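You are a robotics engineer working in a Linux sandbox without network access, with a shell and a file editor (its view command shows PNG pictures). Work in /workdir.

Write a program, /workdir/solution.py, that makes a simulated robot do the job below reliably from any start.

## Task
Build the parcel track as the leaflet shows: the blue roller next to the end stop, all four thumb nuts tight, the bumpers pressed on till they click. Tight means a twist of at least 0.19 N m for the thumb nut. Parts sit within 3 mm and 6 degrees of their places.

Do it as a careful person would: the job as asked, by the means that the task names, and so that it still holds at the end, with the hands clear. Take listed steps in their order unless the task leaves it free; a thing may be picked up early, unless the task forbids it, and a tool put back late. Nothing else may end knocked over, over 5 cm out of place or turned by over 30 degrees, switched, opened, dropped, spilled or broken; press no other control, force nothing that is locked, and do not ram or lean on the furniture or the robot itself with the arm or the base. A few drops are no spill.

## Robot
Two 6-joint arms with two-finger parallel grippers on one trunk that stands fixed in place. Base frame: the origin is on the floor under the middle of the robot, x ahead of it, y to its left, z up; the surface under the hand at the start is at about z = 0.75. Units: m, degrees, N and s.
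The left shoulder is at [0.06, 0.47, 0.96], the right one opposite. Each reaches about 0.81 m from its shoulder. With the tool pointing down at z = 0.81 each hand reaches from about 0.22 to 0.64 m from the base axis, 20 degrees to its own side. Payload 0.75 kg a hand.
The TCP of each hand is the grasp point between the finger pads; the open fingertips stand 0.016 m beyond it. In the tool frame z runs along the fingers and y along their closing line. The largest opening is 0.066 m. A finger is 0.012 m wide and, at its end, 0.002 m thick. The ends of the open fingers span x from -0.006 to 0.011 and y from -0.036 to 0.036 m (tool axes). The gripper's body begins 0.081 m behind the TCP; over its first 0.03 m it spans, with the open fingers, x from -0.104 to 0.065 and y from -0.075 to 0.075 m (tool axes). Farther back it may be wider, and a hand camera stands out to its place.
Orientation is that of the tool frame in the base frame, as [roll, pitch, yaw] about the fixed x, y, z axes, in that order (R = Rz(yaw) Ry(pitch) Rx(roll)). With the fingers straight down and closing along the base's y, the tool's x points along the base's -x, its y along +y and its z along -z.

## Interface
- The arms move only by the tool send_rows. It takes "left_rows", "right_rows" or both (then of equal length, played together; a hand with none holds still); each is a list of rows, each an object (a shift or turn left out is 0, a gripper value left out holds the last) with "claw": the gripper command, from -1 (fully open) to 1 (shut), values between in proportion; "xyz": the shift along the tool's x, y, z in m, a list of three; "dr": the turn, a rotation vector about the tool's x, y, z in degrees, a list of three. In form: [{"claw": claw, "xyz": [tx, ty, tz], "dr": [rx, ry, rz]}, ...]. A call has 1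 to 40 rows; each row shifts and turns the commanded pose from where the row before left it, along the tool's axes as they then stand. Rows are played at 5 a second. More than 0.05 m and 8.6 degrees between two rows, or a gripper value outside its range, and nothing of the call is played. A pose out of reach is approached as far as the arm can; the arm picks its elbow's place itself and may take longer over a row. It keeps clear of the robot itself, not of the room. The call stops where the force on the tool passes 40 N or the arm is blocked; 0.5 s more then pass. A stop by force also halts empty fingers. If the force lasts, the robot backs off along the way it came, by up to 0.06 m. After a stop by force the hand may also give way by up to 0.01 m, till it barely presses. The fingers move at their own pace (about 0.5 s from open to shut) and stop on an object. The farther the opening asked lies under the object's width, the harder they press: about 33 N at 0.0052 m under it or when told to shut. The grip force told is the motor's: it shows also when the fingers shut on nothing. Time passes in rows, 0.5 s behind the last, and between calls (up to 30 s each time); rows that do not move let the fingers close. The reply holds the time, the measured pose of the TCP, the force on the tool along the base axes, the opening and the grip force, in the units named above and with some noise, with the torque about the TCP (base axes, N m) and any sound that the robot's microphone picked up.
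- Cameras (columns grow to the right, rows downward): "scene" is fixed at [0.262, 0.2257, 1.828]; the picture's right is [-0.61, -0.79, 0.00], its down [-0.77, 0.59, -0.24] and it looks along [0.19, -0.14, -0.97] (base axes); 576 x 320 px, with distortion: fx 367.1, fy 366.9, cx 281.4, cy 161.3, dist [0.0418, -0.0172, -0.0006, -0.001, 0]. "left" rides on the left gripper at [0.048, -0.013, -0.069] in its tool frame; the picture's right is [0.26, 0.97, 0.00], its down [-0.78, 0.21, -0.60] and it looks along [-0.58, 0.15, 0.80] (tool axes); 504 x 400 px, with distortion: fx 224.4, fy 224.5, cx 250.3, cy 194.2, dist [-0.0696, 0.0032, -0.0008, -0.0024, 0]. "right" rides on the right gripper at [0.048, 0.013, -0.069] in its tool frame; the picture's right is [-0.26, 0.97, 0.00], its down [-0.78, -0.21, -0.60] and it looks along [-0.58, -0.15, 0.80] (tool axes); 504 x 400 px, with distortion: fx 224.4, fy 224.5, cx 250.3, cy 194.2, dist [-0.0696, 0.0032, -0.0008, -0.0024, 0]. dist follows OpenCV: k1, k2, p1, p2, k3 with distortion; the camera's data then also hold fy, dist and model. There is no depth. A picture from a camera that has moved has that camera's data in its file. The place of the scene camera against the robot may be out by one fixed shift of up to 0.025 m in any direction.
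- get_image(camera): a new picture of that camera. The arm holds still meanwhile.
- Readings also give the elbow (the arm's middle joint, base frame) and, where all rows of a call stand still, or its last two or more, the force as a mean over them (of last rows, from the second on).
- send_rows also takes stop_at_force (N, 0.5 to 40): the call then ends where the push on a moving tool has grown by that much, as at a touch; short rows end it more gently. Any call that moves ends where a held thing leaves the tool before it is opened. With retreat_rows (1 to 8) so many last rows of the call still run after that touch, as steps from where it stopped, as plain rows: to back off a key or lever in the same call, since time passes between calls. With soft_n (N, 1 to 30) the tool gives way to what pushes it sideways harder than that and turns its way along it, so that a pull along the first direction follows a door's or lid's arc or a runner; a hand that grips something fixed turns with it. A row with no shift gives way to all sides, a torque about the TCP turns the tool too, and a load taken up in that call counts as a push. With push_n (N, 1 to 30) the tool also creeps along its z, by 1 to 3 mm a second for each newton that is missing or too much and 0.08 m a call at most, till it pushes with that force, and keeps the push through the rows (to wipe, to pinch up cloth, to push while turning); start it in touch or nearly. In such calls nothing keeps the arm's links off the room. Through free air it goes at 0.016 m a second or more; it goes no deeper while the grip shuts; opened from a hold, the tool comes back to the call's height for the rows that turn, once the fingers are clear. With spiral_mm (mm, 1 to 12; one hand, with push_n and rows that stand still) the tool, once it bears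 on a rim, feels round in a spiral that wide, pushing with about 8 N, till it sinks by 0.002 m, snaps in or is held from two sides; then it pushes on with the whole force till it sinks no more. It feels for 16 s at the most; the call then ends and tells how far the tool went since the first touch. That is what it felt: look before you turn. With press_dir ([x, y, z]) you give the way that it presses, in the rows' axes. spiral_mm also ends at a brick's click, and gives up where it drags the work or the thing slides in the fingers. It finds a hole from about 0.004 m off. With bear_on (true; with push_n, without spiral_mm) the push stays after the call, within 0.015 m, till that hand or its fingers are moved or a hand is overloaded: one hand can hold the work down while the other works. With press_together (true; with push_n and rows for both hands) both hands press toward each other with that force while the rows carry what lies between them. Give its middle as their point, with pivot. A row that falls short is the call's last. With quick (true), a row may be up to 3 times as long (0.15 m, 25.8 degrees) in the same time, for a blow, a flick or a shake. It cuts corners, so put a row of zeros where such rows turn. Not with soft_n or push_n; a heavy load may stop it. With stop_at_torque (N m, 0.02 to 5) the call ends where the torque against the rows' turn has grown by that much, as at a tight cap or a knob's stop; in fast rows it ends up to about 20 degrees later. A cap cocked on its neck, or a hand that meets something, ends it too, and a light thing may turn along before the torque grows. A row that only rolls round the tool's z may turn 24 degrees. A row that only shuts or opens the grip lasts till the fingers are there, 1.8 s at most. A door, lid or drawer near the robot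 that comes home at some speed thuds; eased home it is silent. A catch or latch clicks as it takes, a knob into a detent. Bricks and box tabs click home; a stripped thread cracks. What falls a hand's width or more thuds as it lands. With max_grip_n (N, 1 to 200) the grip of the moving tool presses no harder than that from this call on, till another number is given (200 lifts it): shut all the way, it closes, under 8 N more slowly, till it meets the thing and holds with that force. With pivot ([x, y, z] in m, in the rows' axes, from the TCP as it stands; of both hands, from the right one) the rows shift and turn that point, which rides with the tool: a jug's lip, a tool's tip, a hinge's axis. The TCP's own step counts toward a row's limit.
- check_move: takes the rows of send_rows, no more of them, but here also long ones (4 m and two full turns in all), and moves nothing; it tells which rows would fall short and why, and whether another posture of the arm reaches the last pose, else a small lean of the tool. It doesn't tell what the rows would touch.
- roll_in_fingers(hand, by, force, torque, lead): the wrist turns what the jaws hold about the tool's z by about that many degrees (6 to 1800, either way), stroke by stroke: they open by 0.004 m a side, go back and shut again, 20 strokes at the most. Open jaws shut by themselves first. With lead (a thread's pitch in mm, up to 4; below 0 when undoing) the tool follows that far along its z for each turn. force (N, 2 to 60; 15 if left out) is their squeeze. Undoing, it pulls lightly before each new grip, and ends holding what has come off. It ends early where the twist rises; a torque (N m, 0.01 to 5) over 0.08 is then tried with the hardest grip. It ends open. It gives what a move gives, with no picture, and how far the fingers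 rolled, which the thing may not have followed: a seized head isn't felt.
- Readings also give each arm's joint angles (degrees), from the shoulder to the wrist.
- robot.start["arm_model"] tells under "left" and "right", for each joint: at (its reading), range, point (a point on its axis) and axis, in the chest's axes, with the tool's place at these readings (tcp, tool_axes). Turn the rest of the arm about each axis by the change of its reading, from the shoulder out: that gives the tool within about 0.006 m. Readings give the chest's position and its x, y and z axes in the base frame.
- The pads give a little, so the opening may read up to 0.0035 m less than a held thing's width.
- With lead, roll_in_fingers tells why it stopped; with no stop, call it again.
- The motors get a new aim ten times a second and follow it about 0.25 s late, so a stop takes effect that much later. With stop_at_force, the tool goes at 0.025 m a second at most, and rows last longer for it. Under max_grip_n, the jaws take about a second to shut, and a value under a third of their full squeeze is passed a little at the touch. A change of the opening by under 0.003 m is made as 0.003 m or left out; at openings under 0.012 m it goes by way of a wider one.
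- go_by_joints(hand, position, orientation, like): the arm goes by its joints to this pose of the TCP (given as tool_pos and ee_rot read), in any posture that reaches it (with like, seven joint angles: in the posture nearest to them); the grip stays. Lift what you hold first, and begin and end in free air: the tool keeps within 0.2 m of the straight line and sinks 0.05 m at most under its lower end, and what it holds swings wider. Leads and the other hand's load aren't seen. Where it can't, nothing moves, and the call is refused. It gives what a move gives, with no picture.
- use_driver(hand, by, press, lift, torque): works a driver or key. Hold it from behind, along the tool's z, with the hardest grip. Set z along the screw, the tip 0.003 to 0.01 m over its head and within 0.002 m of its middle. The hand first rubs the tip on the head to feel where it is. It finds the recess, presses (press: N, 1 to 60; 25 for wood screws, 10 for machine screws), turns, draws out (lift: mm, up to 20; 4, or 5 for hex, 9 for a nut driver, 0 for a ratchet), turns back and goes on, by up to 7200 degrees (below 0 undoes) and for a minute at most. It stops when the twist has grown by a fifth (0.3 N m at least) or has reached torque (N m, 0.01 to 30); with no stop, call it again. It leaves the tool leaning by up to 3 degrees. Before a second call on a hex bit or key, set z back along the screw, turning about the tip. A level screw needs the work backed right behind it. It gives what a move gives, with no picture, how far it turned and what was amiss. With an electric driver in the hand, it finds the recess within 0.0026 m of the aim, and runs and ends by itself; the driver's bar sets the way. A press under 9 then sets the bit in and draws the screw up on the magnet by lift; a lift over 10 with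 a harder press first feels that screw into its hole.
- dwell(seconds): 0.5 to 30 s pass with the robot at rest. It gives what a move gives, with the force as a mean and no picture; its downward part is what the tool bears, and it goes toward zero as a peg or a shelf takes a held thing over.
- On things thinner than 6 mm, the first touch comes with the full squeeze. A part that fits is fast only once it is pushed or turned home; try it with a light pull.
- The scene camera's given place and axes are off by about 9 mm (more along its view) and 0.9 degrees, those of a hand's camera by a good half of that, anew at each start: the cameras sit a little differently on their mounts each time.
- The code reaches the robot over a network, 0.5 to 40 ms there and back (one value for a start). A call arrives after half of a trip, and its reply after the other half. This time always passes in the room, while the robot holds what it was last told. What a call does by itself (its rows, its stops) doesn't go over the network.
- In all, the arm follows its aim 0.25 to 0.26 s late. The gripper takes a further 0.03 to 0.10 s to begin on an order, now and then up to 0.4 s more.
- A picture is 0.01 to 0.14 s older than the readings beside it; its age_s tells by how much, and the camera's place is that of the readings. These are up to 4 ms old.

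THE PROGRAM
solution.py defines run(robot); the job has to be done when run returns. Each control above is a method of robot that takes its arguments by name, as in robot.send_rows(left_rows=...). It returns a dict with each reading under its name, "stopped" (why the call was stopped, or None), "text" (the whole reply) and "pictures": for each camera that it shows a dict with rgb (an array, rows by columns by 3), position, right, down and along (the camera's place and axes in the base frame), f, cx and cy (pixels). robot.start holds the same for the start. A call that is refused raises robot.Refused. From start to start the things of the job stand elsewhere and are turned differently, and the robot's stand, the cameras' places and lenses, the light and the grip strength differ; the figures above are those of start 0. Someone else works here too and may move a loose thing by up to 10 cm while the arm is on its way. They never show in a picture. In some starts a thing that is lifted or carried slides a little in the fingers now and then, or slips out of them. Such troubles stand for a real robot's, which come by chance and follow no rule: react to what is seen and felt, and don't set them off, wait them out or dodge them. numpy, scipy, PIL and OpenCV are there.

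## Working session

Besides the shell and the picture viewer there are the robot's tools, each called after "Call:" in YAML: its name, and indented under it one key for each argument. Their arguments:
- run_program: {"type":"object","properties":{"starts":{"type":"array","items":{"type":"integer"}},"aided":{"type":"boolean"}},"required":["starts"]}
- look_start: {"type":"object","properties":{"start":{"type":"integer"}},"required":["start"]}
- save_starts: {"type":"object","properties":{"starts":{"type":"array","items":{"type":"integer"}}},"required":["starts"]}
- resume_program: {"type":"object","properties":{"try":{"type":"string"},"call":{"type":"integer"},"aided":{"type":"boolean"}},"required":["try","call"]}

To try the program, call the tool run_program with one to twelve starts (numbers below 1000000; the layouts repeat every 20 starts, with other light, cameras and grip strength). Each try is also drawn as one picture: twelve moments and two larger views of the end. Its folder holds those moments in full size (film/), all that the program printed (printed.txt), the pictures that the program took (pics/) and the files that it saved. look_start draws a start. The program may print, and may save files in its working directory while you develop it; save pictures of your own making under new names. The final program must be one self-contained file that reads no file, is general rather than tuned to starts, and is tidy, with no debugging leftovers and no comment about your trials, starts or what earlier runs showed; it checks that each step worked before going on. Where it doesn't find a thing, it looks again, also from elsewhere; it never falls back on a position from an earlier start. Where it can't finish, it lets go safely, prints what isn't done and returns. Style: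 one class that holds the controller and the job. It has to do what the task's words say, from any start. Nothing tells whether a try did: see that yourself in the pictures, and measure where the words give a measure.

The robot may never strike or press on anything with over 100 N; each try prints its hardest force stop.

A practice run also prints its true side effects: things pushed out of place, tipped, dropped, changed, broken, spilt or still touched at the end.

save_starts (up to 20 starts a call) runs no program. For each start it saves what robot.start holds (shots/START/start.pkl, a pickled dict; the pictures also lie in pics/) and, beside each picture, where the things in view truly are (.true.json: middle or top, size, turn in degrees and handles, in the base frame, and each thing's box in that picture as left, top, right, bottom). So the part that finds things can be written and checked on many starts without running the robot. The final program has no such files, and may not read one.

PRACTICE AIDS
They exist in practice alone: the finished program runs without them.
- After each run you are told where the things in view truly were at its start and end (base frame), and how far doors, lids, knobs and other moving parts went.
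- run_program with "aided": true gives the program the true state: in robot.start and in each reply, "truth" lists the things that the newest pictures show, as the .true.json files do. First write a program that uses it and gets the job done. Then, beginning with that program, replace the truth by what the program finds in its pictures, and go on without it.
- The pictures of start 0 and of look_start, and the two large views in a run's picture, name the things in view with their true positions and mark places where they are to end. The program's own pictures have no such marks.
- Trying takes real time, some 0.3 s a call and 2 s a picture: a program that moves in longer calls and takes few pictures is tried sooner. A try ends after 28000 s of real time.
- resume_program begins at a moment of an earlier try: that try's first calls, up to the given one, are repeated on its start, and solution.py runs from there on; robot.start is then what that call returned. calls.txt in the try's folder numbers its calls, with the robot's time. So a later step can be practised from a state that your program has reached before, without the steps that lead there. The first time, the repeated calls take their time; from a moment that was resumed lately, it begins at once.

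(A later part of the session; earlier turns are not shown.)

```bash
cd /workdir && cat src/d_parts.py && cat src/e_core.py | head -200
```

```text
# ---------------------------------------------------------------- the kit

# Colours of each material's top and flank in a picture whose mat is as bright as given here.
PAINT = dict(mat=((100, 114, 110), (73, 76, 73)), table=((150, 142, 105), (100, 95, 70)),
             wood=((140, 110, 70), (95, 75, 48)), robot=((35, 35, 35), (30, 30, 30)),
             rail=((145, 153, 156), (65, 72, 73)), floor=((69, 75, 78), (32, 37, 36)),
             chrome=((190, 192, 192), (135, 138, 138)),
             steel=((185, 190, 190), (135, 140, 140)), peg=((130, 136, 134), (93, 97, 95)),
             black=((35, 38, 38), (35, 38, 38)), blue=((63, 107, 175), (38, 62, 100)),
             guide=((200, 170, 60), (125, 105, 35)), hole=((60, 50, 15), (60, 50, 15)),
             nut=((43, 45, 47), (36, 38, 40)), bore=((11, 12, 13), (11, 12, 13)),
             bumper=((194, 99, 45), (165, 84, 38)), stop=((155, 60, 51), (135, 50, 42)))

# The frame's origin is its middle at the height of the rails' tops; x runs across it and y along it.
MAT_TOP, RAIL_TOP = 0.758, 0.804
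RAIL_X, STUD_Y, PEG_Y, STOP_Y = 0.076, 0.115, 0.184, -0.182
SLOT_Y = 0.046 * np.arange(3, -4, -1)
STUD_TOP, PEG_TOP, FLOOR, STOP_DEPTH = 0.0235, 0.017, -0.0365, 0.026

# Heights over its seat at which a nut meets the stud and its thread, the thread's pitch, and the twist asked for.
NUT_ENTRY, THREAD, PITCH, TIGHT = 0.0095, 0.006, 0.001, 0.19


def frame_solids():
    bottom, groove = MAT_TOP - RAIL_TOP, -0.012
    solids = [box((-0.068, 0.068), (-0.2, 0.2), (bottom, FLOOR), "floor")]
    for x in (-RAIL_X, RAIL_X):
        xs = (x - 0.008, x + 0.008)
        sides = [[(0.2, groove), (0.2, 0)]]
        for y in SLOT_Y:
            sides += [[(y + s * 0.0047, groove), (y + s * 0.0047, -0.004), (y + s * 0.0063, 0)] for s in (1, -1)]
        sides += [[(STOP_Y + s * 0.0036, groove), (STOP_Y + s * 0.0036, -0.003), (STOP_Y + s * 0.0055, 0)]
                  for s in (1, -1)] + [[(-0.2, groove), (-0.2, 0)]]
        solids += [polyhedron([(a, b, c) for a in xs for b, c in first + second], "rail")
                   for first, second in zip(sides[::2], sides[1::2])]
        solids += [box(xs, (-0.2, 0.2), (bottom, -STOP_DEPTH), "rail"),
                   box(xs, (STOP_Y + 0.0036, 0.2), (-STOP_DEPTH, groove), "rail"),
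                   box(xs, (-0.2, STOP_Y - 0.0036), (-STOP_DEPTH, groove), "rail"),
                   box(np.sign(x) * np.array([0.0845, 0.087]), (STOP_Y - 0.012, STOP_Y + 0.012), (bottom, 0), "rail")]
        solids += [cylinder((x, y, 0), (x, y, STUD_TOP), 0.0025, "steel", step=0.0015) for y in (-STUD_Y, STUD_Y)]
        solids.append(cylinder((x, PEG_Y, 0), (x, PEG_Y, PEG_TOP), 0.0037, "peg", rims=(0,), step=0.0015))
    return solids


def bench_solids():
    """Mat, table and the ledge behind them, in the frame's axes."""
    top = MAT_TOP - RAIL_TOP
    return [box((-0.275, 0.124), (-0.44, 0.44), (top - 0.008, top), "mat", edges=False),
            box((-0.29, 0.6), (-0.8, 0.8), (top - 0.05, top - 0.008), "table", edges=False),
            box((0.124, 0.133), (-0.44, 0.44), (top, top + 0.026), "wood", edges=False)]


def roller_solids(paint):
    return [cylinder((-0.064, 0, 0), (0.064, 0, 0), 0.013, paint, step=0.002),
            cylinder((-0.0655, 0, 0), (0.0655, 0, 0), 0.0098, "black", sides=False, step=0.001),
            cylinder((-0.0822, 0, 0), (0.0822, 0, 0), 0.0039, "chrome", step=0.0015)]


def bore(x, top, radius, paint):
    return cylinder((x, 0, top - 0.002), (x, 0, top + 0.00005), radius, paint, rims=(1,), sides=False, step=0.001)


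# Each part has its origin in its middle, its length along x and its width, between the fingers, along y.
# It looks the same when turned about spins, and counts as found where its template matches with that score.
KINDS = dict(
    steel=dict(title="steel roller",
               solids=roller_solids("chrome"), count=6, size=(0.166, 0.026, 0.026), spins=EX, score=0.48),
    blue=dict(title="blue roller",
              solids=roller_solids("blue"), count=1, size=(0.166, 0.026, 0.026), spins=EX, score=0.48),
    stop=dict(title="end stop",
              solids=[box((-0.083, 0.083), (-0.003, 0.003), (-0.031, 0.031), "stop")],
              count=1, size=(0.166, 0.006, 0.062), spins=None, score=0.48),
    guide=dict(title="side guide",
               solids=[box((-0.155, 0.155), (-0.0075, 0.0075), (-0.007, 0.007), "guide")]
               + [bore(x, 0.007, 0.0037, "hole") for x in (-STUD_Y, STUD_Y)],
               count=2, size=(0.31, 0.015, 0.014), spins=None, score=0.48),
    nut=dict(title="thumb nut",
             solids=[cylinder((0, 0, -0.003), (0, 0, 0.008), 0.0126, "nut", step=0.001),
                     cylinder((0, 0, -0.0035), (0, 0, 0.009), 0.0116, "nut", sides=False, step=0.001),
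                     cylinder((0, 0, -0.009), (0, 0, -0.0035), 0.0055, "wood", rims=(0,), step=0.001),
                     bore(0, 0.009, 0.0032, "bore")],
             count=4, size=(0.025, 0.025, 0.018), spins=EZ, score=0.78),
    bumper=dict(title="bumper",
                solids=[cylinder((0, 0, -0.01), (0, 0, 0.008), 0.0139, "bumper", step=0.001),
                        cylinder((0, 0, -0.011), (0, 0, 0.01), 0.012, "bumper", sides=False, step=0.001),
                        cylinder((0, 0, 0.01), (0, 0, 0.011), 0.008, "bumper", rims=(1,), sides=False, step=0.001)],
                count=2, size=(0.028, 0.028, 0.022), spins=EZ, score=0.78))


def variants(kind, step=1.0):
    """Turns that leave a part looking the same and that a grasp may make use of."""
    if kind in ("nut", "bumper"):
        return [pose(rotation=turn(EZ, a)) for a in np.arange(0, 360, 10 * step)]
    rolls = np.arange(-36, 37, 4 * step) if kind in ("steel", "blue") else [0]
    return [pose(rotation=turn(EZ, a) @ turn(EX, b)) for a in (0, 180) for b in rolls]


def grasp(kind, lean, offset=0.0, roll=0.0):
    """The tool's pose on a part: leaning along it, offset from its middle and rolled about its length."""
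    height, depth, lowest = dict(steel=(0, 0.007, -0.008), blue=(0, 0.007, -0.008), stop=(0.021, 0.008, 0.011),
                                 guide=(0, 0.005, -0.0045), nut=(0.003, 0.007, -0.005),
                                 bumper=(0.002, 0.008, -0.006))[kind]
    if roll:
        depth, lowest = 0.008, -1
    R = turn(EY, -lean) @ DOWN
    T = pose((offset, 0, height) - R @ (0.0025, 0, 0.016 - depth), R)
    T[2, 3] += max(0, lowest - carry(T, [(-0.0022, 0, 0.016), (0.0071, 0, 0.016)])[:, 2].min())
    return pose(rotation=turn(EX, roll)) @ T


def level(T, kind):
    """The pose of a part that lies flat, with the heading and place that T has."""
    heading = np.arctan2(T[1, 0], T[0, 0]) if kind not in ("nut", "bumper") else 0.0
    return pose(T[:3, 3], about_z(heading))


# ---------------------------------------------------------------- controller and job

SLACK = np.radians([0.1, 0.15, 0.2, 0.35, 0.3, 0.35])
SLIP, SHOVE = spread((5, 0.5, 4), (1, 8, 1)), spread((6, 6, 0.2), (0.2, 0.2, 5))
ASKEW = spread((3, 3, 7), 3)
CELL, MARGINS = 0.0015, (0.0015, 0.003, 0.006, 0.012)
MAP_CORNER, MAP_SHAPE = np.array([0.0, -0.75]), (680, 1000)


class ParcelTrack:
    """Builds the parcel track.

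    One Kalman filter holds the errors of both arms and of all cameras together with the poses of the frame and
    the parts; every picture is matched against the parts' edges and refines it. The arms are driven joint by
    joint with their friction allowed for. A step that fails raises RuntimeError."""

    def __init__(self, robot):
        self.robot = robot
        self.bodies, self.cov = {}, np.zeros((0, 0))
        self.q, self.aim, self.command, self.opening, self.claw, self.mount = {}, {}, {}, {}, {}, {}
        self.bias = {hand: np.zeros((2, 6)) for hand in HANDS}
        self.held = dict.fromkeys(HANDS)
        self.heard, self.mirages = "", []
        self.bench = bench_solids()
        self.read(robot.start)
        for hand in HANDS:
            given = make_view(robot.start["pictures"][hand])["given"]
            self.mount[hand] = inverse(self.reading(robot.start, hand)) @ given
            self.add(hand + " base", None, shoulder(hand), spread(2, 0.3))
            self.add(hand, hand + " base", None, np.diag(np.r_[np.radians([1.5, 1.5, 1.5, 3, 2, 3.5]), SLACK] ** 2), offset=np.zeros(12))
            self.add(hand + " camera", hand, self.mount[hand], spread(4.5, 0.4))
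            self.claw[hand] = -1.0
        self.add("scene camera", None, make_view(robot.start["pictures"]["scene"])["given"], spread(12, 0.8))
        self.add("frame", None, pose((0.55, 0, RAIL_TOP)), np.zeros((6, 6)), solids=frame_solids())

    # ------------------------------------------------------------ where things are

    def add(self, name, parent, T, cov, **more):
        span = slice(len(self.cov), len(self.cov) + len(cov))
        self.cov = block_diag(self.cov, cov)
        self.bodies[name] = dict(parent=parent, pose=T, span=span, **more)

    def put(self, name, parent, T, mm, degrees, axes=np.eye(3)):
        """Forget what was known of a part; it is now at T on parent, give or take so much along the axes."""
        body, P = self.bodies[name], self.where(parent)
        cov = spread(mm, degrees, P[:3, :3].T @ axes)
        spins = KINDS[body["kind"]]["spins"] if "kind" in body else None
        if spins is not None:
            axis = P[:3, :3].T @ T[:3, :3] @ spins
            keep = block_diag(np.eye(3), np.eye(3) - np.outer(axis, axis))
            cov = keep @ cov @ keep
        self.cov[body["span"]] = self.cov[:, body["span"]] = 0
        self.cov[body["span"], body["span"]] = cov
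        body.update(parent=parent, pose=inverse(P) @ T)

    def locate(self, name):
        """A body's pose in the room, and how the filter's errors move it."""
        if name is None:
            return np.eye(4), np.zeros((6, len(self.cov)))
        body = self.bodies[name]
        P, G = self.locate(body["parent"])
        local, own = body["pose"], np.eye(6)
        if name in HANDS:
            local, J = chain(self.q[name] + self.offset(name))
            own = np.hstack([J, J])
        T = P @ local
        G = lever(T[:3, 3] - P[:3, 3]) @ G
        G[:, body["span"]] += block_diag(P[:3, :3], P[:3, :3]) @ own
        return T, G

    def where(self, name):
        return self.locate(name)[0]

    def offset(self, hand):
        return self.bodies[hand]["offset"].reshape(2, 6).sum(0)

    def tool_at(self, hand, q):
        return self.bodies[hand + " base"]["pose"] @ chain(q + self.offset(hand))[0]

    def solve(self, hand, T):
        """The joint readings at which the tool truly is at T, or None."""
        q = joints_for(inverse(self.bodies[hand + " base"]["pose"]) @ T)
        if q is not None:
            q = q - self.offset(hand)
            if (q > JOINT_RANGE[0]).all() and (q < JOINT_RANGE[1]).all():
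                return q

    def reach(self, hand, T, slack=0.004):
        """The joint readings for T or, where that is just out of reach, for a pose a little nearer."""
        inward = unit((shoulder(hand)[:3, 3] - T[:3, 3] + WRIST * T[:3, 2]) * (1, 1, 0))
        for shift in np.linspace(0, slack, 26):
            q = self.solve(hand, pose(shift * inward) @ T)
            if q is not None:
                return q
        raise RuntimeError(f"the {hand} arm cannot reach there")

    def parts(self, *kinds):
        return [name for name, body in self.bodies.items()
                if body.get("kind") in (kinds or KINDS) and not body.get("lost")]

    def ends(self, name):
        """The two points of a part, in its own axes, at which it meets the frame."""
        return np.outer((-1, 1), EX) * min(STUD_Y, KINDS[self.bodies[name]["kind"]]["size"][0] / 2)

    def things(self, without=()):
        names = [name for name in ["frame"] + self.parts() if name not in without]
        return [(self.bodies[name]["solids"], self.where(name)) for name in names]

    def gripper(self, hand):
        return finger(1, self.opening[hand]) + finger(-1, self.opening[hand]) + palm(hand)

    def jostle(self):
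        """The frame stands loose, so that work on it may have moved it a little."""
        span = self.bodies["frame"]["span"]
        self.cov[span, span] += spread((0.4, 0.4, 0), (0, 0, 0.12))

    # ------------------------------------------------------------ seeing

    def picture(self, eye):
        """A new picture, with a mask over what the grippers hide."""
        view = make_view(self.robot.get_image(camera=eye)["pictures"][eye])
        if eye in HANDS:
            self.follow(eye, self.q[eye], view["given"] @ inverse(self.mount[eye]))
        view.update(name=eye + " camera", robot=np.zeros(view["rgb"].shape[:2], np.uint8),
                    grippers=[(self.gripper(hand), self.where(hand)) for hand in HANDS])
        to_camera = inverse(self.where(view["name"]))
        for solids, T in view["grippers"]:
            for solid in solids:
                corners = carry(to_camera @ T, solid["hull"])
                if (corners[:, 2] > 0.004).all() or len(solid["hull"]) > 8:
                    pixels = project(view, corners[corners[:, 2] > 0.004])
                    if len(pixels) > 2:
                        cv2.fillConvexPoly(view["robot"], cv2.convexHull(np.clip(pixels, -9000, 9000).astype(np.int32)), 1)
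        view["robot"] = cv2.dilate(view["robot"], disc(4))
        return view

    def measure(self, view, name, least=0.4, doubt=None, solids=None, others=None):
        """Match a body's edges in a picture and let the filter learn from it; tells the share that matched.

        doubt is the covariance of a slip or shove, which is believed only where it explains more edges."""
        (camera, Gc), (T, Gt), body = self.locate(view["name"]), self.locate(name), self.bodies[name]
        H, span = Gt - lever(T[:3, 3] - camera[:3, 3]) @ Gc, body["span"]
        prior = H @ self.cov @ H.T + spread(0.15, 0.05)
        view.pop("blind", None)
        if others is None:
            others = self.things([name]) + [(self.bench, self.where("frame"))] + view["grippers"]
            if body["parent"] not in HANDS:
                view["blind"] = view["robot"]
        targets, shifted = [(solids or body["solids"], T)], False
        fit = align(view, camera, targets, others, T[:3, 3], prior)
        if doubt is not None:
            wide = prior + H[:, span] @ doubt @ H[:, span].T
            rival = align(view, camera, targets, others, T[:3, 3], wide)
            shifted = rival["share"] > fit["share"] + 0.12 and rival["count"] > fit["count"] + 6
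            fit, prior = (rival, wide) if shifted else (fit, prior)
        view.update(fit=fit, shifted=shifted)
        if fit["share"] < least or fit["count"] < 14:
            return 0.0
        if shifted:
            self.cov[span, span] += doubt
        gain = self.cov @ H.T @ np.linalg.inv(prior)
        after = np.linalg.inv(np.linalg.inv(prior) + fit["information"])
        self.cov -= gain @ (prior - after) @ gain.T
        self.cov = (self.cov + self.cov.T) / 2
        change = gain @ fit["twist"]
        for body in self.bodies.values():
            if "offset" in body:
                body["offset"] += change[body["span"]]
            else:
                body["pose"] = motion(change[body["span"]], body["pose"][:3, 3]) @ body["pose"]
        return fit["share"]

    def look(self, eye, *names):
        """Take a picture and measure the frame and the named parts in it; tells whether all these parts showed."""
        view = self.picture(eye)
        self.measure(view, "frame")
        return all([self.measure(view, name, doubt=SLIP if name in self.held.values() else SHOVE) for name in names])

    # ------------------------------------------------------------ moving

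    @staticmethod
    def reading(reply, hand):
        return pose(reply[hand + "_tool_pos"],
                    Rotation.from_euler("xyz", reply[hand + "_ee_rot"], degrees=True).as_matrix())

    def follow(self, hand, q, T):
        """Take over joint readings, sharpened by the finer reading T of the tool's pose."""
        tool, J = chain(q)
        weight = np.array([1 / 0.00012] * 3 + [1 / 0.0007] * 3)
        miss = difference(inverse(shoulder(hand)) @ T, tool)
        q = q + np.linalg.lstsq(np.vstack([J * weight[:, None], np.eye(6) / 0.0007]),
                                np.r_[miss * weight, np.zeros(6)], rcond=None)[0]
        if hand in self.bodies:
            body = self.bodies[hand]
            slack = slice(body["span"].start + 6, body["span"].stop)
            fade = np.exp(-np.linalg.norm(q - self.q[hand]) / np.radians(40))
            body["offset"][6:] *= fade
            self.cov[slack] *= fade
            self.cov[:, slack] *= fade
            self.cov[slack, slack] += (1 - fade ** 2) * np.diag(SLACK ** 2)
```

```bash
cd /workdir && cat src/e_core.py | tail -n +201
```

```text
        self.q[hand] = q

    def read(self, reply):
        for hand in HANDS:
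            q = np.radians(np.delete(reply[hand + "_joint angles"], 2)) * SENSE[hand]
            self.follow(hand, q, self.reading(reply, hand))
            self.opening[hand] = reply[hand + "_opening"]
        self.last = reply
        self.heard += "".join(line for line in reply["text"].lower().splitlines() if "heard" in line)

    def band(self, hand, q):
        return friction_band(q) + self.bias[hand]

    def jump(self, hand, q):
        """Go by joints, which also tells anew what the arm is commanded to."""
        aim = q - self.band(hand, q).mean(0)
        T = shoulder(hand) @ chain(aim)[0]
        self.read(self.robot.go_by_joints(
            hand=hand, position=T[:3, 3].tolist(), like=np.insert(np.degrees(aim) * SENSE[hand], 2, 0).tolist(),
            orientation=Rotation.from_matrix(T[:3, :3]).as_euler("xyz", degrees=True).tolist()))
        self.believe(hand, aim)

    def believe(self, hand, aim):
        self.aim[hand], self.command[hand] = aim, chain(aim)[0]

    def send(self, hand, aims, claws=None, **options):
        """Play joint commands as rows, one or more for each, rounded as the robot rounds them."""
        rows, aim, T = [], self.aim[hand], self.command[hand]
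        for goal, claw in zip(aims, claws or [None] * len(aims)):
            goal = np.r_[goal[:2], max(goal[2], STRAIGHTEST), goal[3:]]
            whole = difference(chain(goal)[0], chain(aim)[0])
            n = int(max(np.linalg.norm(whole[:3]) / 0.044, np.linalg.norm(whole[3:]) / 0.14)) + 1
            self.claw[hand] = float(self.claw[hand] if claw is None else claw)
            for aim in np.linspace(aim, goal, n + 1)[1:]:
                step = inverse(T) @ chain(aim)[0] if np.abs(whole).max() > 1e-9 else np.eye(4)
                xyz, dr = np.round(step[:3, 3], 4), np.round(np.degrees(rotvec(step[:3, :3])), 2)
                T = T @ motion(np.r_[xyz, np.radians(dr)])
                rows.append(dict(xyz=xyz.tolist(), dr=dr.tolist(), claw=self.claw[hand]))
        for first in range(0, len(rows), 40):
            self.read(self.robot.send_rows(**{hand + "_rows": rows[first:first + 40]}, **options))
            if self.last["stopped"]:
                self.believe(hand, self.q[hand] - self.band(hand, self.q[hand]).mean(0))
                raise RuntimeError(f"the {hand} arm was stopped: {self.last['stopped']}")
        self.aim[hand], self.command[hand] = aim, T

    def lead(self, hand, path, start=None, aim=None):
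        """Commands that drag the joints along a path against their friction, and the way each moved last."""
        at = self.q[hand] if start is None else start
        aim, way, aims = self.aim[hand] if aim is None else aim, np.zeros(6), []
        for q in path:
            moves = np.abs(q - at) > DEAD_ZONE
            turned = np.where(moves, np.sign(q - at), way)
            low, high = self.band(hand, q)
            lag = np.where(turned > 0, low, high)
            ready = np.where(turned != way, at - lag, aim)
            if len(path) > 1 and not aims and np.abs(ready - aim).max() > 0.004:
                aims.append(ready)
            at, way = np.where(moves, q, at), turned
            aim = np.where(way != 0, at - lag, aim)
            aims.append(aim)
        return aims, way

    def drive(self, hand, path, free=True, claw=None, pause=0, again=True):
        """Follow a path of joint readings, after so many rows' pause for the fingers. In free air, a small miss
        tells the friction, and a large one that the robot has cut a command short."""
        aims, way = self.lead(hand, path)
        aims = [self.aim[hand]] * pause + aims + aims[-1:]
        self.send(hand, aims, [claw] * len(aims))
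        miss = self.q[hand] - path[-1]
        if free and np.linalg.norm(chain(path[-1])[1] @ miss * (1, 1, 0.6, 0.25, 0.25, 0.25)) > 0.009:
            self.believe(hand, self.aim[hand] + miss)
            if again:
                self.drive(hand, list(np.linspace(self.q[hand], path[-1], 6)[1:]), again=False)
        elif free:
            self.bias[hand] += miss * (way != 0) * np.where(way > 0, [[0.3], [0.12]], [[0.12], [0.3]])
            self.bias[hand] = np.clip(self.bias[hand], -0.03, 0.03)

    def line(self, hand, A, B, step):
        """Joint readings along the straight way from pose A to pose B."""
        twist = difference(B, A)
        n = int(max(np.linalg.norm(twist[:3]), 0.2 * np.linalg.norm(twist[3:])) / step) + 1
        path = [self.solve(hand, motion(twist * s, A[:3, 3]) @ A) for s in np.arange(1, n) / n]
        return [q for q in path if q is not None] + [self.reach(hand, B)]

    def glide(self, hand, T, step=0.008, free=True, claw=None):
        self.drive(hand, self.line(hand, self.where(hand), T, step), free, claw)

    def miss(self, hand, T):
        """How far the fingers, or the ends of what they hold, are from where they would be with the tool at T."""
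        points, name = 0.03 * np.array([EX, -EX, EY, -EY]), self.held[hand]
        if name:
            points = carry(self.bodies[name]["pose"], self.ends(name))
        return np.linalg.norm((carry(T, points) - carry(self.where(hand), points)) * (1, 1, 0.3), axis=1).max()

    def settle(self, hand, T, tolerance=0.0012, tries=5):
        """Correct the tool's pose till it is at T."""
        for _ in range(tries):
            if self.miss(hand, T) > tolerance:
                self.glide(hand, T, 0.005)

    def pressing(self, hand, q, force, torque=(0, 0, 0)):
        """The command with which an arm that is blocked at q bears on its work with a force."""
        give = chain(q)[1].T @ np.r_[force, torque] / STIFFNESS
        low, high = self.band(hand, q)
        return q - (low + high) / 2 + (high - low) / 2 * np.clip(give / 0.003, -1, 1) + give

    def press(self, hand, newtons):
        """Bear down on what the hand is blocked by."""
        aims = list(np.linspace(self.aim[hand], self.pressing(hand, self.q[hand], -newtons * EZ), 5)[1:])
        self.send(hand, aims + aims[-1:])

    def relax(self, hand):
        """Stop bearing on anything, without moving."""
        self.send(hand, [self.pressing(hand, self.q[hand], np.zeros(3))] * 2)

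    def comes_up(self, hand):
        """Whether the hand, with what it holds, follows a light pull upward."""
        low = self.where(hand)[2, 3]
        self.glide(hand, raised(self.where(hand), 0.005), 0.003, free=False)
        return self.where(hand)[2, 3] > low + 0.002

    def jaws(self, hand, opening):
        self.send(hand, [self.aim[hand]] * 3, [claw_for(opening)] * 3)

    # ------------------------------------------------------------ keeping clear

    def relief(self, without=()):
        """Height maps of all that stands on the bench, grown by each of the margins."""
        without = [*without, *self.held.values()]
        behind = MAP_CORNER[0] + CELL * np.arange(MAP_SHAPE[0]) - self.where("frame")[0, 3]
        profile = np.interp(behind, [0.121, 0.122, 0.151, 0.153, 0.175, 0.28], [0, 0.027, 0.027, 0.105, 0.105, 0.4])
        heights = np.repeat(MAT_TOP + profile[:, None], MAP_SHAPE[1], 1).astype(np.float32)
        for solids, T in self.things(without):
            for solid in solids:
                cells = (carry(T, solid["hull"])[:, :2] - MAP_CORNER) / CELL
                (i, j), (k, m) = np.clip([cells.min(0), cells.max(0) + 2], 0, MAP_SHAPE).astype(int)
                spots = np.moveaxis(np.mgrid[i:k, j:m], 0, -1).reshape(-1, 2) * CELL + MAP_CORNER
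                eye = np.r_[T[:2, 3], 100.0]
                rays = np.c_[spots - eye[:2], np.full(len(spots), RAIL_TOP - 100)] / (100 - RAIL_TOP)
                tops = 100 - cast([([solid], T)], eye, rays)[0].reshape(k - i, m - j)
                heights[i:k, j:m] = np.maximum(heights[i:k, j:m], tops)
        return np.stack([cv2.dilate(heights, disc(round(margin / CELL))) + margin for margin in MARGINS], -1)

    @staticmethod
    def intrusion(relief, points):
        """How deep the points reach into each margin."""
        i, j = np.clip(np.round((points[:, :2] - MAP_CORNER) / CELL).astype(int), 0, np.subtract(MAP_SHAPE, 1)).T
        return np.maximum(relief[i, j] - points[:, 2:], 0).max(0)

    @staticmethod
    def fingers_skin(opening):
        one = FINGER_SKIN + (0, opening / 2, 0)
        return np.vstack([one, one * (1, -1, 1)])

    def effort(self, hand, T, relief=None, opening=0.066):
        """How awkward a tool pose is: stretched arm, strained wrist, tight space. Infinite where it won't do."""
        q = self.solve(hand, T)
        if q is None:
            return np.inf
        bend, roll, pitch, twist = np.degrees(q[2:] + self.offset(hand)[2:]) - (11.2, 0, 0, 0)
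        if bend < 18 or pitch < 12 or abs(twist) > 160 or abs(roll) > 135:
            return np.inf
        cost = (max(0, 45 - bend) / 18) ** 2 + (max(0, 40 - pitch) / 15) ** 2 + (twist / 140) ** 6 + (roll / 110) ** 4
        if T[0, 3] < TRUNK_FRONT + 0.16:
            points = carry(shoulder(hand) @ chain(q)[0], np.vstack([PALM_SKIN[hand], self.fingers_skin(opening)[::9]]))
            clearance = np.maximum(points[:, 0] - TRUNK_FRONT, points[:, 2] - TRUNK_TOP).min()
            cost += (max(0, 0.02 - clearance) / 0.008) ** 2 if clearance > -0.005 else np.inf
        if relief is not None:
            tips = self.intrusion(relief, carry(T, self.fingers_skin(opening)))
            body = self.intrusion(relief, carry(T, PALM_SKIN[hand]))
            if tips[0] > 0.0005 or body[1] > 0:
                return np.inf
            cost += np.minimum(tips / 0.003, 1) @ (0, 2, 0.4, 0) + np.minimum(body / 0.005, 1) @ (0, 0, 3, 1)
        return cost

    def travel(self, hand, T, claw=None):
        """Take the tool to T over everything in between, no higher than need be."""
        goal, start, relief, name = self.reach(hand, T, 0.01), self.where(hand), self.relief(), self.held[hand]
        cloud = [self.fingers_skin(self.opening[hand])[::2], PALM_SKIN[hand]]
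        if name:
            cloud.append(carry(self.bodies[name]["pose"], skin(self.bodies[name]["solids"], 0.005)))
        elif claw is not None:
            cloud.append(self.fingers_skin(0.033 * (1 - claw))[::2])
        cloud = np.vstack(cloud)

        def sweep(a, b):
            poses = [self.tool_at(hand, q) for q in np.linspace(a, b, 7)]
            size = sum(max(np.linalg.norm(d[:3]) / 0.03, np.linalg.norm(d[3:]) / 0.1)
                       for d in map(difference, poses[1:], poses))
            n = int(1.15 * size) + 2
            return [a + (b - a) * (s - np.sin(2 * np.pi * s) / 12) for s in np.arange(1, n + 1) / n]

        for height in min(start[2, 3], T[2, 3]) + np.arange(0, 0.3, 0.012):
            first, second = (self.reach(hand, raised(A, max(0, height - A[2, 3])), 0.1) for A in (start, T))
            depth = np.array([self.intrusion(relief, carry(self.tool_at(hand, q), cloud))
                              for q in np.linspace(first, second, 2 * len(sweep(first, second)) + 1)])
            short = np.abs(second - first).max() < 0.12
            if not depth[:, 2 if short else 3].any():
                corners = [self.q[hand], first, second, goal]
                legs = [sweep(a, b) for a, b in zip(corners, corners[1:]) if np.abs(b - a).max() > 0.002]
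                path = [q for leg in legs for q in leg + leg[-1:]] + [goal]
                return self.drive(hand, path, claw=claw)
        raise RuntimeError(f"the {hand} arm finds no free way")

    def home(self, hand):
        return pose((0.3, 0.56 * SIDE[hand], 0.95), turn(EZ, 15 * SIDE[hand]) @ DOWN)

    def park(self, hand):
        if np.linalg.norm(self.where(hand)[:3, 3] - self.home(hand)[:3, 3]) > 0.05:
            self.travel(hand, self.home(hand))
```

```bash
cd /workdir && cat src/f_job.py
```

```text
    # ------------------------------------------------------------ finding things

    def find_fingers(self, hand):
        """Find out how the hand camera sits against the fingers."""
        for attempt, opening in enumerate((0.066, 0.04, 0.066, 0.05, 0.066, 0.04)):
            if attempt in (2, 4):
                self.jump(hand, self.solve(hand, self.home(hand) @ pose(rotation=turn(EY, -12 * attempt))))
            self.jaws(hand, opening)
            view = self.picture(hand)
            backdrop = [([box((-9, 9), (-9, 9), (0.3, 0.4), "table", edges=False)], self.where(hand))]
            tips = [finger(side, self.opening[hand])[0] for side in (1, -1)]
            share = self.measure(view, hand, 0.75, solids=tips, others=backdrop)
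            if share and attempt % 2:
                return self.jaws(hand, 0.066)
        raise RuntimeError(f"the {hand} camera does not show its fingers")

    def gaze(self, hand, target, distance, heading, pitch):
        """The tool pose from which the hand camera looks at a point past the fingertips."""
        R = turn(EZ, heading) @ turn(EY, -pitch) @ DOWN
        return pose(target - R @ (self.mount[hand][:3, 3] + distance * unit((-0.3, 0, 1))), R)

    def scan(self, view, solids, height, region, yaws, cell=0.002):
        camera = self.where(view["name"])
        return search(view, camera, solids, height, region, yaws, view["robot"], cell)

    def find_frame(self):
        """Find the frame from above or, failing that, with a hand camera."""
        frame = self.bodies["frame"]
        for eye in ("scene", "scene", "left", "right"):
            if eye in HANDS:
                self.jump(eye, self.solve(eye, pose((0.36, 0.1 * SIDE[eye], 1.05), DOWN)))
            view = self.picture(eye)
            region = ((0.35, 0.75), (-0.25, 0.25))
            found = False
            for _, T in self.scan(view, frame["solids"], RAIL_TOP, region, range(-15, 16, 3), 0.004)[:3]:
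                if not found:
                    self.put("frame", None, T, (15, 15, 0.2), (0.05, 0.05, 1.5))
                    found = self.measure(view, "frame", 0.4)
            if eye in HANDS:
                self.jump(eye, self.solve(eye, self.home(eye)))
            if found:
                return
        raise RuntimeError("the frame is nowhere to be seen")

    def face(self, hand, target, distance, without=()):
        """Point the hand camera at something from where the arm is at ease."""
        relief = self.relief()
        poses = [self.gaze(hand, target, distance, heading, pitch)
                 for heading in range(-100, 101, 20) for pitch in range(0, 41, 10)]
        poses = [T for T in poses if all(np.linalg.norm(difference(T, U)[3:]) > 0.5 for U in without)]
        T = min(poses, key=lambda T: self.effort(hand, T, relief) + 2 * (1 + T[2, 2]))
        self.travel(hand, T, claw=-1)
        return T

    def spot(self, view, kinds=tuple(KINDS), region=None):
        """Enter the parts of these kinds that show in a picture and that are not known yet."""
        from_above = view["name"] == "scene camera"
        if region is None:
            region = self.where("frame")[:2, 3:] + ((-0.29, 0.11), (-0.45, 0.44))
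        for kind in sorted(kinds, key=["stop", "guide", "blue", "steel", "bumper", "nut"].index):
            shape = KINDS[kind]
            if len(self.parts(kind)) == shape["count"]:
                continue
            yaws = [0] if shape["spins"] is EZ else range(0, 180, 5 if kind == "guide" else 10)
            for score, T in self.scan(view, shape["solids"], MAT_TOP + shape["size"][2] / 2, region, yaws, 0.0025):
                refuted = from_above and any(k == kind and np.linalg.norm(T[:3, 3] - at) < 0.015 for k, at in self.mirages)
                if score < (shape["score"] if from_above else 0.45) or len(self.parts(kind)) == shape["count"]:
                    break
                if not refuted and not self.taken(kind, T):
                    name = self.enter(kind, T)
                    if not from_above:
                        self.bodies[name]["lost"] = not self.measure(view, name)
                    elif kind != "steel":
                        self.measure(view, name)

    def taken(self, kind, T):
        """Whether a part at T would lie where something else is known to be."""
        spine = carry(T, np.outer(np.linspace(-0.4, 0.4, 9), EX) * KINDS[kind]["size"][0])
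        sizes = [(0.168, 0.4, 0)] + [KINDS[self.bodies[name]["kind"]]["size"] for name in self.parts()]
        return any((np.abs(carry(inverse(level(U, "frame")), spine)[:, :2]) < np.array(size[:2]) / 2 + 0.008).all(1).any()
                   for (_, U), size in zip(self.things(), sizes))

    def enter(self, kind, T):
        name = next((name for name, body in self.bodies.items() if body.get("kind") == kind and body["lost"]),
                    f"{kind} {len(self.parts(kind)) + 1}")
        if name not in self.bodies:
            self.add(name, None, T, np.zeros((6, 6)), kind=kind, solids=KINDS[kind]["solids"])
        self.bodies[name].update(lost=False, fitted=False)
        self.put(name, None, T, (7, 7, 0.3), (0.3, 0.3, 4))
        return name

    def learn_arm(self, hand):
        """Look at the frame from several sides, which tells the arm's errors."""
        F, side, seen = self.where("frame"), SIDE[hand], 0
        for x, y, distance, heading, pitch in ((-0.03, 0.03, 0.3, -15, 10), (-0.04, 0.08, 0.2, -55, 5),
                                               (-0.02, 0.1, 0.18, 10, 35), (-0.04, 0.02, 0.17, -45, 40),
                                               (-0.06, 0.13, 0.16, -95, 25)):
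            T = self.gaze(hand, carry(F, (x, side * y, 0)), distance, side * heading, pitch)
            while self.effort(hand, T) > 3 and T[0, 3] > 0.2:
                T = pose((-0.015, 0.008 * side, 0)) @ T
            if self.solve(hand, T) is not None:
                self.travel(hand, T)
                view = self.picture(hand)
                seen += bool(self.measure(view, "frame", 0.45))
        if seen < 2:
            raise RuntimeError(f"the {hand} camera cannot make out the frame")

    def prepare(self):
        for hand in HANDS:
            self.jump(hand, self.solve(hand, self.home(hand)))
        for hand in HANDS:
            self.find_fingers(hand)
        self.find_frame()
        for hand in HANDS[::-1]:
            self.learn_arm(hand)
            self.park(hand)
        self.spot(self.picture("scene"))

    # ------------------------------------------------------------ picking and placing

    def grasps(self, kind, passing=False, roll=0):
        """Grasps to choose from, the easiest first; for passing a part on, only such as leave room on it."""
        offsets = dict(stop=(0, 0.025, 0.05), guide=(0, 0.025, 0.045, 0.065), nut=(0,), bumper=(0,)).get(
            kind, (0, 0.012, 0.024, 0.036))
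        rises = dict(steel=(0, 0.003), blue=(0, 0.003), nut=(0, 0.003, 0.006)).get(kind, (0,))
        leans = [*range(0, 45, 5), *np.arange(45, 59, 2.5)] if KINDS[kind]["spins"] is EZ else range(0, 51, 10)
        options = [((lean / 35) ** 2 + (offset / 0.03) ** 2 + rise / 0.003,
                    raised(grasp(kind, lean, -offset - (kind == "nut") * rise / 3, r), rise))
                   for lean in leans for offset in offsets for rise in rises for r in {roll, -roll}
                   if not passing or (lean >= 20 and offset >= offsets[2])]
        return sorted(options, key=cheapest)

    def room(self, kind, G=np.eye(4)):
        """The opening with which the fingers come to a part and leave it."""
        return self.width(kind, G) + (0.008 if KINDS[kind]["spins"] is EX else 0.011)

    @staticmethod
    def width(kind, G):
        """How wide a part is between the fingers of a grasp."""
        size = KINDS[kind]["size"]
        return size[1] if KINDS[kind]["spins"] is not None else size[1] * abs(G[1, 1]) + size[2] * abs(G[2, 1])

    def stance(self, hand, kind, T, G, relief):
        """The least awkward way for a hand with grasp G to have a part at T: its effort, and the part's pose."""
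        options, opening = [], self.room(kind, G)
        for S in variants(kind):
            cost = self.effort(hand, T @ S @ G, None, opening) + (np.arccos(np.clip(S[2, 2], -1, 1)) / 0.4) ** 2
            if np.isfinite(cost) and self.solve(hand, T @ S @ raised(G, 0.035)) is not None:
                options.append((cost, T @ S))
        best = (np.inf, None)
        for cost, U in sorted(options, key=cheapest):
            if cost < best[0]:
                cost += self.effort(hand, U @ G, relief, opening) - self.effort(hand, U @ G, None, opening)
                best = min(best, (cost, U), key=cheapest)
        return best

    def plan(self, hand, name, places, **which):
        """The best grasp for having a part at all of these places: its effort, itself, and the part's first pose."""
        kind, relief, best = self.bodies[name]["kind"], self.relief([name]), (np.inf, None, None)
        for cost, G in self.grasps(kind, **which):
            for T in places[::-1]:
                if cost < best[0]:
                    more, U = self.stance(hand, kind, T, G, relief)
                    cost += more
            if cost < best[0]:
                best = (cost, G, U)
        return best

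    def lying(self, name):
        return level(self.where(name), self.bodies[name]["kind"])

    def holds(self, hand, name):
        width = self.width(self.bodies[name]["kind"], inverse(self.where(name)) @ self.where(hand))
        return width - 0.0045 < self.opening[hand] < width + 0.003

    def grip(self, hand, name, G, back):
        """From a look at a part, close in on it along back and take it with grasp G."""
        opening = self.room(self.bodies[name]["kind"], G)
        self.glide(hand, self.where(name) @ pose(0.022 * back) @ G, claw=claw_for(opening))
        self.settle(hand, self.where(name) @ pose(0.022 * back) @ G, 0.0015)
        self.glide(hand, self.where(name) @ G, 0.005)
        self.settle(hand, self.where(name) @ G, 0.0012, 3)
        self.jaws(hand, 0)
        if not self.holds(hand, name):
            self.jaws(hand, opening)
            self.glide(hand, self.where(name) @ pose(0.035 * back) @ G)
            raise RuntimeError(f"the grip on {name} failed")

    def seize(self, hand, name, G, U):
        """Go to a part that is at U, look at it and shut the fingers on it."""
        body = self.bodies[name]
        body["pose"] = inverse(self.where(body["parent"])) @ U
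        for _ in range(3):
            self.travel(hand, self.where(name) @ raised(G, 0.035), claw=-1)
            if not self.look(hand, name) and not self.look(hand, name):
                body["lost"] = True
                self.mirages.append((body["kind"], U[:3, 3]))
                raise RuntimeError(f"{name} is not where it was")
            if self.miss(hand, self.where(name) @ raised(G, 0.035)) < 0.012:
                break
        self.grip(hand, name, G, EZ)

    def pick(self, hand, name, G, U):
        if self.bodies[name]["parent"] is None:
            self.bodies[name]["rest"] = U
        self.seize(hand, name, G, U)
        self.attach(hand, name)
        self.glide(hand, raised(self.where(hand), 0.03))

    def meeting(self, giver, name, grip, G):
        """Where a long part can pass from grasp grip to the other hand's grasp G: the effort, the part's pose,
        and the turn between the two hands' ideas of its axes."""
        kind, relief, best = self.bodies[name]["kind"], self.relief([name]), (np.inf, None, None)
        facing = turn(EZ, 180 * (G[0, 3] * grip[0, 3] > 0))
        cloud = np.vstack([self.fingers_skin(0.066), self.fingers_skin(self.room(kind, G)), PALM_SKIN[other(giver)]])
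        gripper = finger(1, self.width(kind, grip)) + finger(-1, self.width(kind, grip)) + palm(giver)
        spins = []
        for spin in range(-80, 81, 10) if KINDS[kind]["spins"] is EX else [0]:
            S = pose(rotation=facing @ turn(EX, spin))
            clearance = min(gap(gripper, carry(inverse(grip) @ S @ G @ pose((0, 0, -back)), cloud))
                            for back in (0, 0.02, 0.04))
            spins += [(max(0, 0.025 - clearance) / 0.005, S)] * int(clearance > 0.008)
        surface = skin(KINDS[kind]["solids"], 0.008)
        for yaw, y, height, x, roll in itertools.product((0, -20, 20), (0, -0.07, 0.07), (0.05, 0.07, 0.09),
                                                         (0.13, 0.17, 0.22), range(-50, 51, 10)):
            R = turn(EZ, yaw + 90 * SIDE[giver] * np.sign(grip[0, 3])) @ turn(EX, roll)
            H = pose((self.where("frame")[0, 3] - x, y, MAT_TOP + height), R)
            base = 15 * height + abs(yaw) / 30 + abs(y) * 7 + 3 * (H @ grip)[2, 1] ** 2
            if base < best[0] and not self.intrusion(relief, carry(H, surface)).any():
                base += self.effort(giver, H @ grip, relief, 0.05)
                for cost, S in spins:
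                    cost += base + 3 * (H @ S @ G)[2, 1] ** 2
                    if cost < best[0]:
                        best = min(best, (cost + self.effort(other(giver), H @ S @ G, relief, 0.05), H, S),
                                   key=cheapest)
        return best

    def hand_over(self, giver, taker, name, G):
        """Pass a long part from hand to hand, low over the mat; G is the taker's grasp."""
        body = self.bodies[name]
        grip = inverse(body["pose"])
        cost, H, S = self.meeting(giver, name, grip, G)
        if H is None:
            raise RuntimeError(f"the hands cannot meet to pass {name} on")
        self.travel(giver, H @ grip)
        self.look(giver, name)
        body["pose"] = body["pose"] @ S
        hover = self.where(name) @ G @ pose((0, 0, -0.04))
        self.travel(taker, pose((0, 0.07 * SIDE[taker], 0)) @ hover, claw=-1)
        self.glide(taker, hover, 0.015)
        if not self.look(taker, name):
            self.glide(taker, pose((0, 0.07 * SIDE[taker], 0)) @ hover, 0.015)
            raise RuntimeError(f"{name} does not show in the other hand")
        self.grip(taker, name, G, -G[:3, 2])
        self.jaws(giver, self.opening[giver] + 0.018)
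        self.held[giver] = None
        self.attach(taker, name)
        self.glide(giver, self.where(giver) @ pose((0, 0, -0.035)))
        self.glide(giver, pose((0, 0.07 * SIDE[giver], 0.01)) @ self.where(giver), 0.02)
        self.park(giver)

    def fetch(self, name, goal, hands=HANDS):
        """Get a part into a hand that can bring it to the goal, and tell which that is."""
        kind, here = self.bodies[name]["kind"], self.lying(name)
        direct = {hand: self.plan(hand, name, [here, goal]) for hand in hands}
        hand = min(hands, key=lambda h: direct[h][0])
        ways = [(direct[hand][0], hand, None)]
        if direct[hand][0] > 4 and KINDS[kind]["spins"] is not EZ:
            for giver, taker in (HANDS, HANDS[::-1]):
                first = self.plan(giver, name, [here], passing=True)
                for roll in (0, 43) if kind == "guide" and first[1] is not None else (0,):
                    second = self.plan(taker, name, [goal], passing=True, roll=roll)
                    cost = first[0] / 2 + second[0] + roll / 15
                    if cost < min(ways, key=cheapest)[0]:
                        cost += self.meeting(giver, name, first[1], second[1])[0] / 3
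                        ways.append((cost, taker, (giver, first, second)))
        cost, hand, passing = min(ways, key=cheapest)
        if not np.isfinite(cost):
            raise RuntimeError(f"neither hand can bring {name} to its place")
        picker, first = passing[:2] if passing else (hand, direct[hand])
        self.park(other(picker))
        self.pick(picker, name, *first[1:])
        if passing:
            self.hand_over(picker, hand, name, passing[2][1])
        return hand

    def attach(self, hand, name):
        """The fingers have shut on a part, which centres it and squares it to them."""
        tool = self.where(hand)
        local = inverse(tool) @ self.where(name)
        axis = EZ if KINDS[self.bodies[name]["kind"]]["spins"] is EZ else EX
        along = local[:3, :3] @ axis
        square = Rotation.align_vectors([along * (1, 0, 1)], [along])[0].as_matrix()
        local = pose(local[:3, 3] * (1, 0, 1), square @ local[:3, :3])
        self.put(name, hand, tool @ local, (1.2, 0.4, 1.2), (0.8, 2, 0.8), tool[:3, :3])
        self.held[hand] = name

    def release(self, hand, name, parent, T):
        """Let go of a part that is to come to rest at T, and draw back."""
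        kind, G = self.bodies[name]["kind"], inverse(self.bodies[name]["pose"])
        up = unit(np.cross(self.where(name)[:3, 0], self.where(hand)[:3, 1])) if KINDS[kind]["spins"] is not EZ else EZ
        self.relax(hand)
        self.jaws(hand, self.room(kind, G))
        self.held[hand] = None
        self.put(name, parent, T, 1.5, 1.2)
        self.glide(hand, pose(0.035 * up * np.sign(up[2])) @ self.where(hand), 0.006)

    def line_up(self, hand, name, seat, entry, U=None):
        """Bring a held part just over its seat; returns the tool's pose for a shift of the part from that seat."""
        body = self.bodies[name]
        for relief in (self.relief(), self.relief() - 0.004, None):
            if U is None:
                U = self.stance(hand, body["kind"], self.where("frame") @ seat, inverse(body["pose"]), relief)[1]
        if U is None:
            raise RuntimeError(f"the {hand} hand cannot bring {name} to its place")
        turned = inverse(self.where("frame")) @ U

        def over(height, aside=(0, 0)):
            return self.where("frame") @ pose((*aside, height)) @ turned @ inverse(body["pose"])

        self.travel(hand, over(entry + 0.016))
        for _ in range(3):
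            self.watch(hand, name)
            if self.miss(hand, over(entry + 0.005)) < 0.002:
                break
            self.glide(hand, over(entry + 0.005), 0.005)
            self.settle(hand, over(entry + 0.005))
        return over

    def watch(self, hand, name, touched=False):
        """Look how a held part sits in the fingers; a touch may have turned it in them."""
        if not self.holds(hand, name):
            raise RuntimeError(f"{name} has slipped out of the {hand} hand")
        body = self.bodies[name]
        if touched:
            swing = lever(body["pose"][:3, 3] - (0, 0, 0.011))
            self.cov[body["span"], body["span"]] += swing @ spread((0.3, 0, 0.3), (0, 2, 0)) @ swing.T
        return self.look(hand, name)

    def height_over(self, name, seat):
        """How far the higher end of a part is over its seat."""
        ends = carry(inverse(self.where("frame")) @ self.where(name), self.ends(name))
        return ends[:, 2].max() - seat[2, 3]

    def thread(self, hand, name, seat, entry, depth):
        """Start a held part into its seat. Where it lands on the rim, lift it and try a little aside."""
        over = self.line_up(hand, name, seat, entry)
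        for attempt in range(14):
            self.settle(hand, over(entry + 0.004, beside(attempt)))
            self.glide(hand, over(entry - depth - 0.004, beside(attempt)), 0.004, free=False)
            self.watch(hand, name, touched=True)
            if self.height_over(name, seat) < entry - depth:
                return over
            self.glide(hand, over(entry + 0.008), 0.005)
        raise RuntimeError(f"{name} does not go into its place")

    def misfit(self, name, seat):
        """How far the worse end of a part is from its place in a seat."""
        ends = carry(inverse(seat) @ inverse(self.where("frame")) @ self.where(name), self.ends(name))
        if KINDS[self.bodies[name]["kind"]]["spins"] is EZ:
            return np.linalg.norm(ends.mean(0))
        return np.linalg.norm(np.abs(ends) - np.abs(self.ends(name)), axis=1).max()

    def confirm(self, hand, name, seat):
        """See that a part sits in its seat, if need be from other sides too."""
        poses = []
        for attempt in range(4):
            if attempt:
                poses.append(self.face(hand, carry(self.where("frame"), seat[:3, 3]), 0.15, poses))
            view = self.picture(hand)
            self.measure(view, "frame")
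            self.put(name, "frame", self.where("frame") @ seat, 1.0, 0.6)
            if self.measure(view, name, 0.45, ASKEW) and (not view["shifted"] or self.misfit(name, seat) < 0.004):
                self.put(name, "frame", self.where("frame") @ seat, 1.0, 0.6)
                self.bodies[name]["fitted"] = True
                return
        raise RuntimeError(f"{name} does not sit in its place")

    def set_down(self, hand, name, next_grasp=None):
        """Lay a held part on a free spot of the mat, which suits the (hand, grasp) that is to take it next."""
        body, relief, best = self.bodies[name], self.relief(), (np.inf, None, 0)
        kind, G = body["kind"], inverse(body["pose"])
        shape = KINDS[kind]
        footprint = skin(shape["solids"], 0.005) * (1, 1, 0) + (0, 0, 0.0125 - shape["size"][2] / 2)
        spots = [self.where("frame") @ pose((x, y, MAT_TOP - RAIL_TOP + shape["size"][2] / 2), turn(EZ, 90))
                 for x in np.arange(-0.14, -0.25, -0.021) for y in np.arange(-0.24, 0.25, 0.04)]
        spots = [T for T in spots if not self.intrusion(relief, carry(T, footprint)).any()]
        for drop in (0, 0.006, 0.012, 0.02):
            for T in [body["rest"]] if kind == "stop" else spots:
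                if best[1] is None or best[2] == drop:
                    cost, U = self.stance(hand, kind, raised(T, drop), G, relief)
                    if next_grasp and cost < best[0]:
                        cost += min(99, self.stance(next_grasp[0], kind, T, next_grasp[1], relief)[0])
                    best = min(best, (cost, U, drop), key=cheapest)
        _, U, drop = best
        if U is None:
            raise RuntimeError(f"there is no room to put {name} down")
        self.travel(hand, raised(U, 0.03) @ G)
        self.watch(hand, name)
        self.glide(hand, raised(U, -0.002) @ inverse(body["pose"]), 0.004, free=False)
        self.release(hand, name, None, pose(np.r_[self.where(name)[:2, 3], U[2, 3] - drop], U[:3, :3]))
        self.look(hand, name)
```

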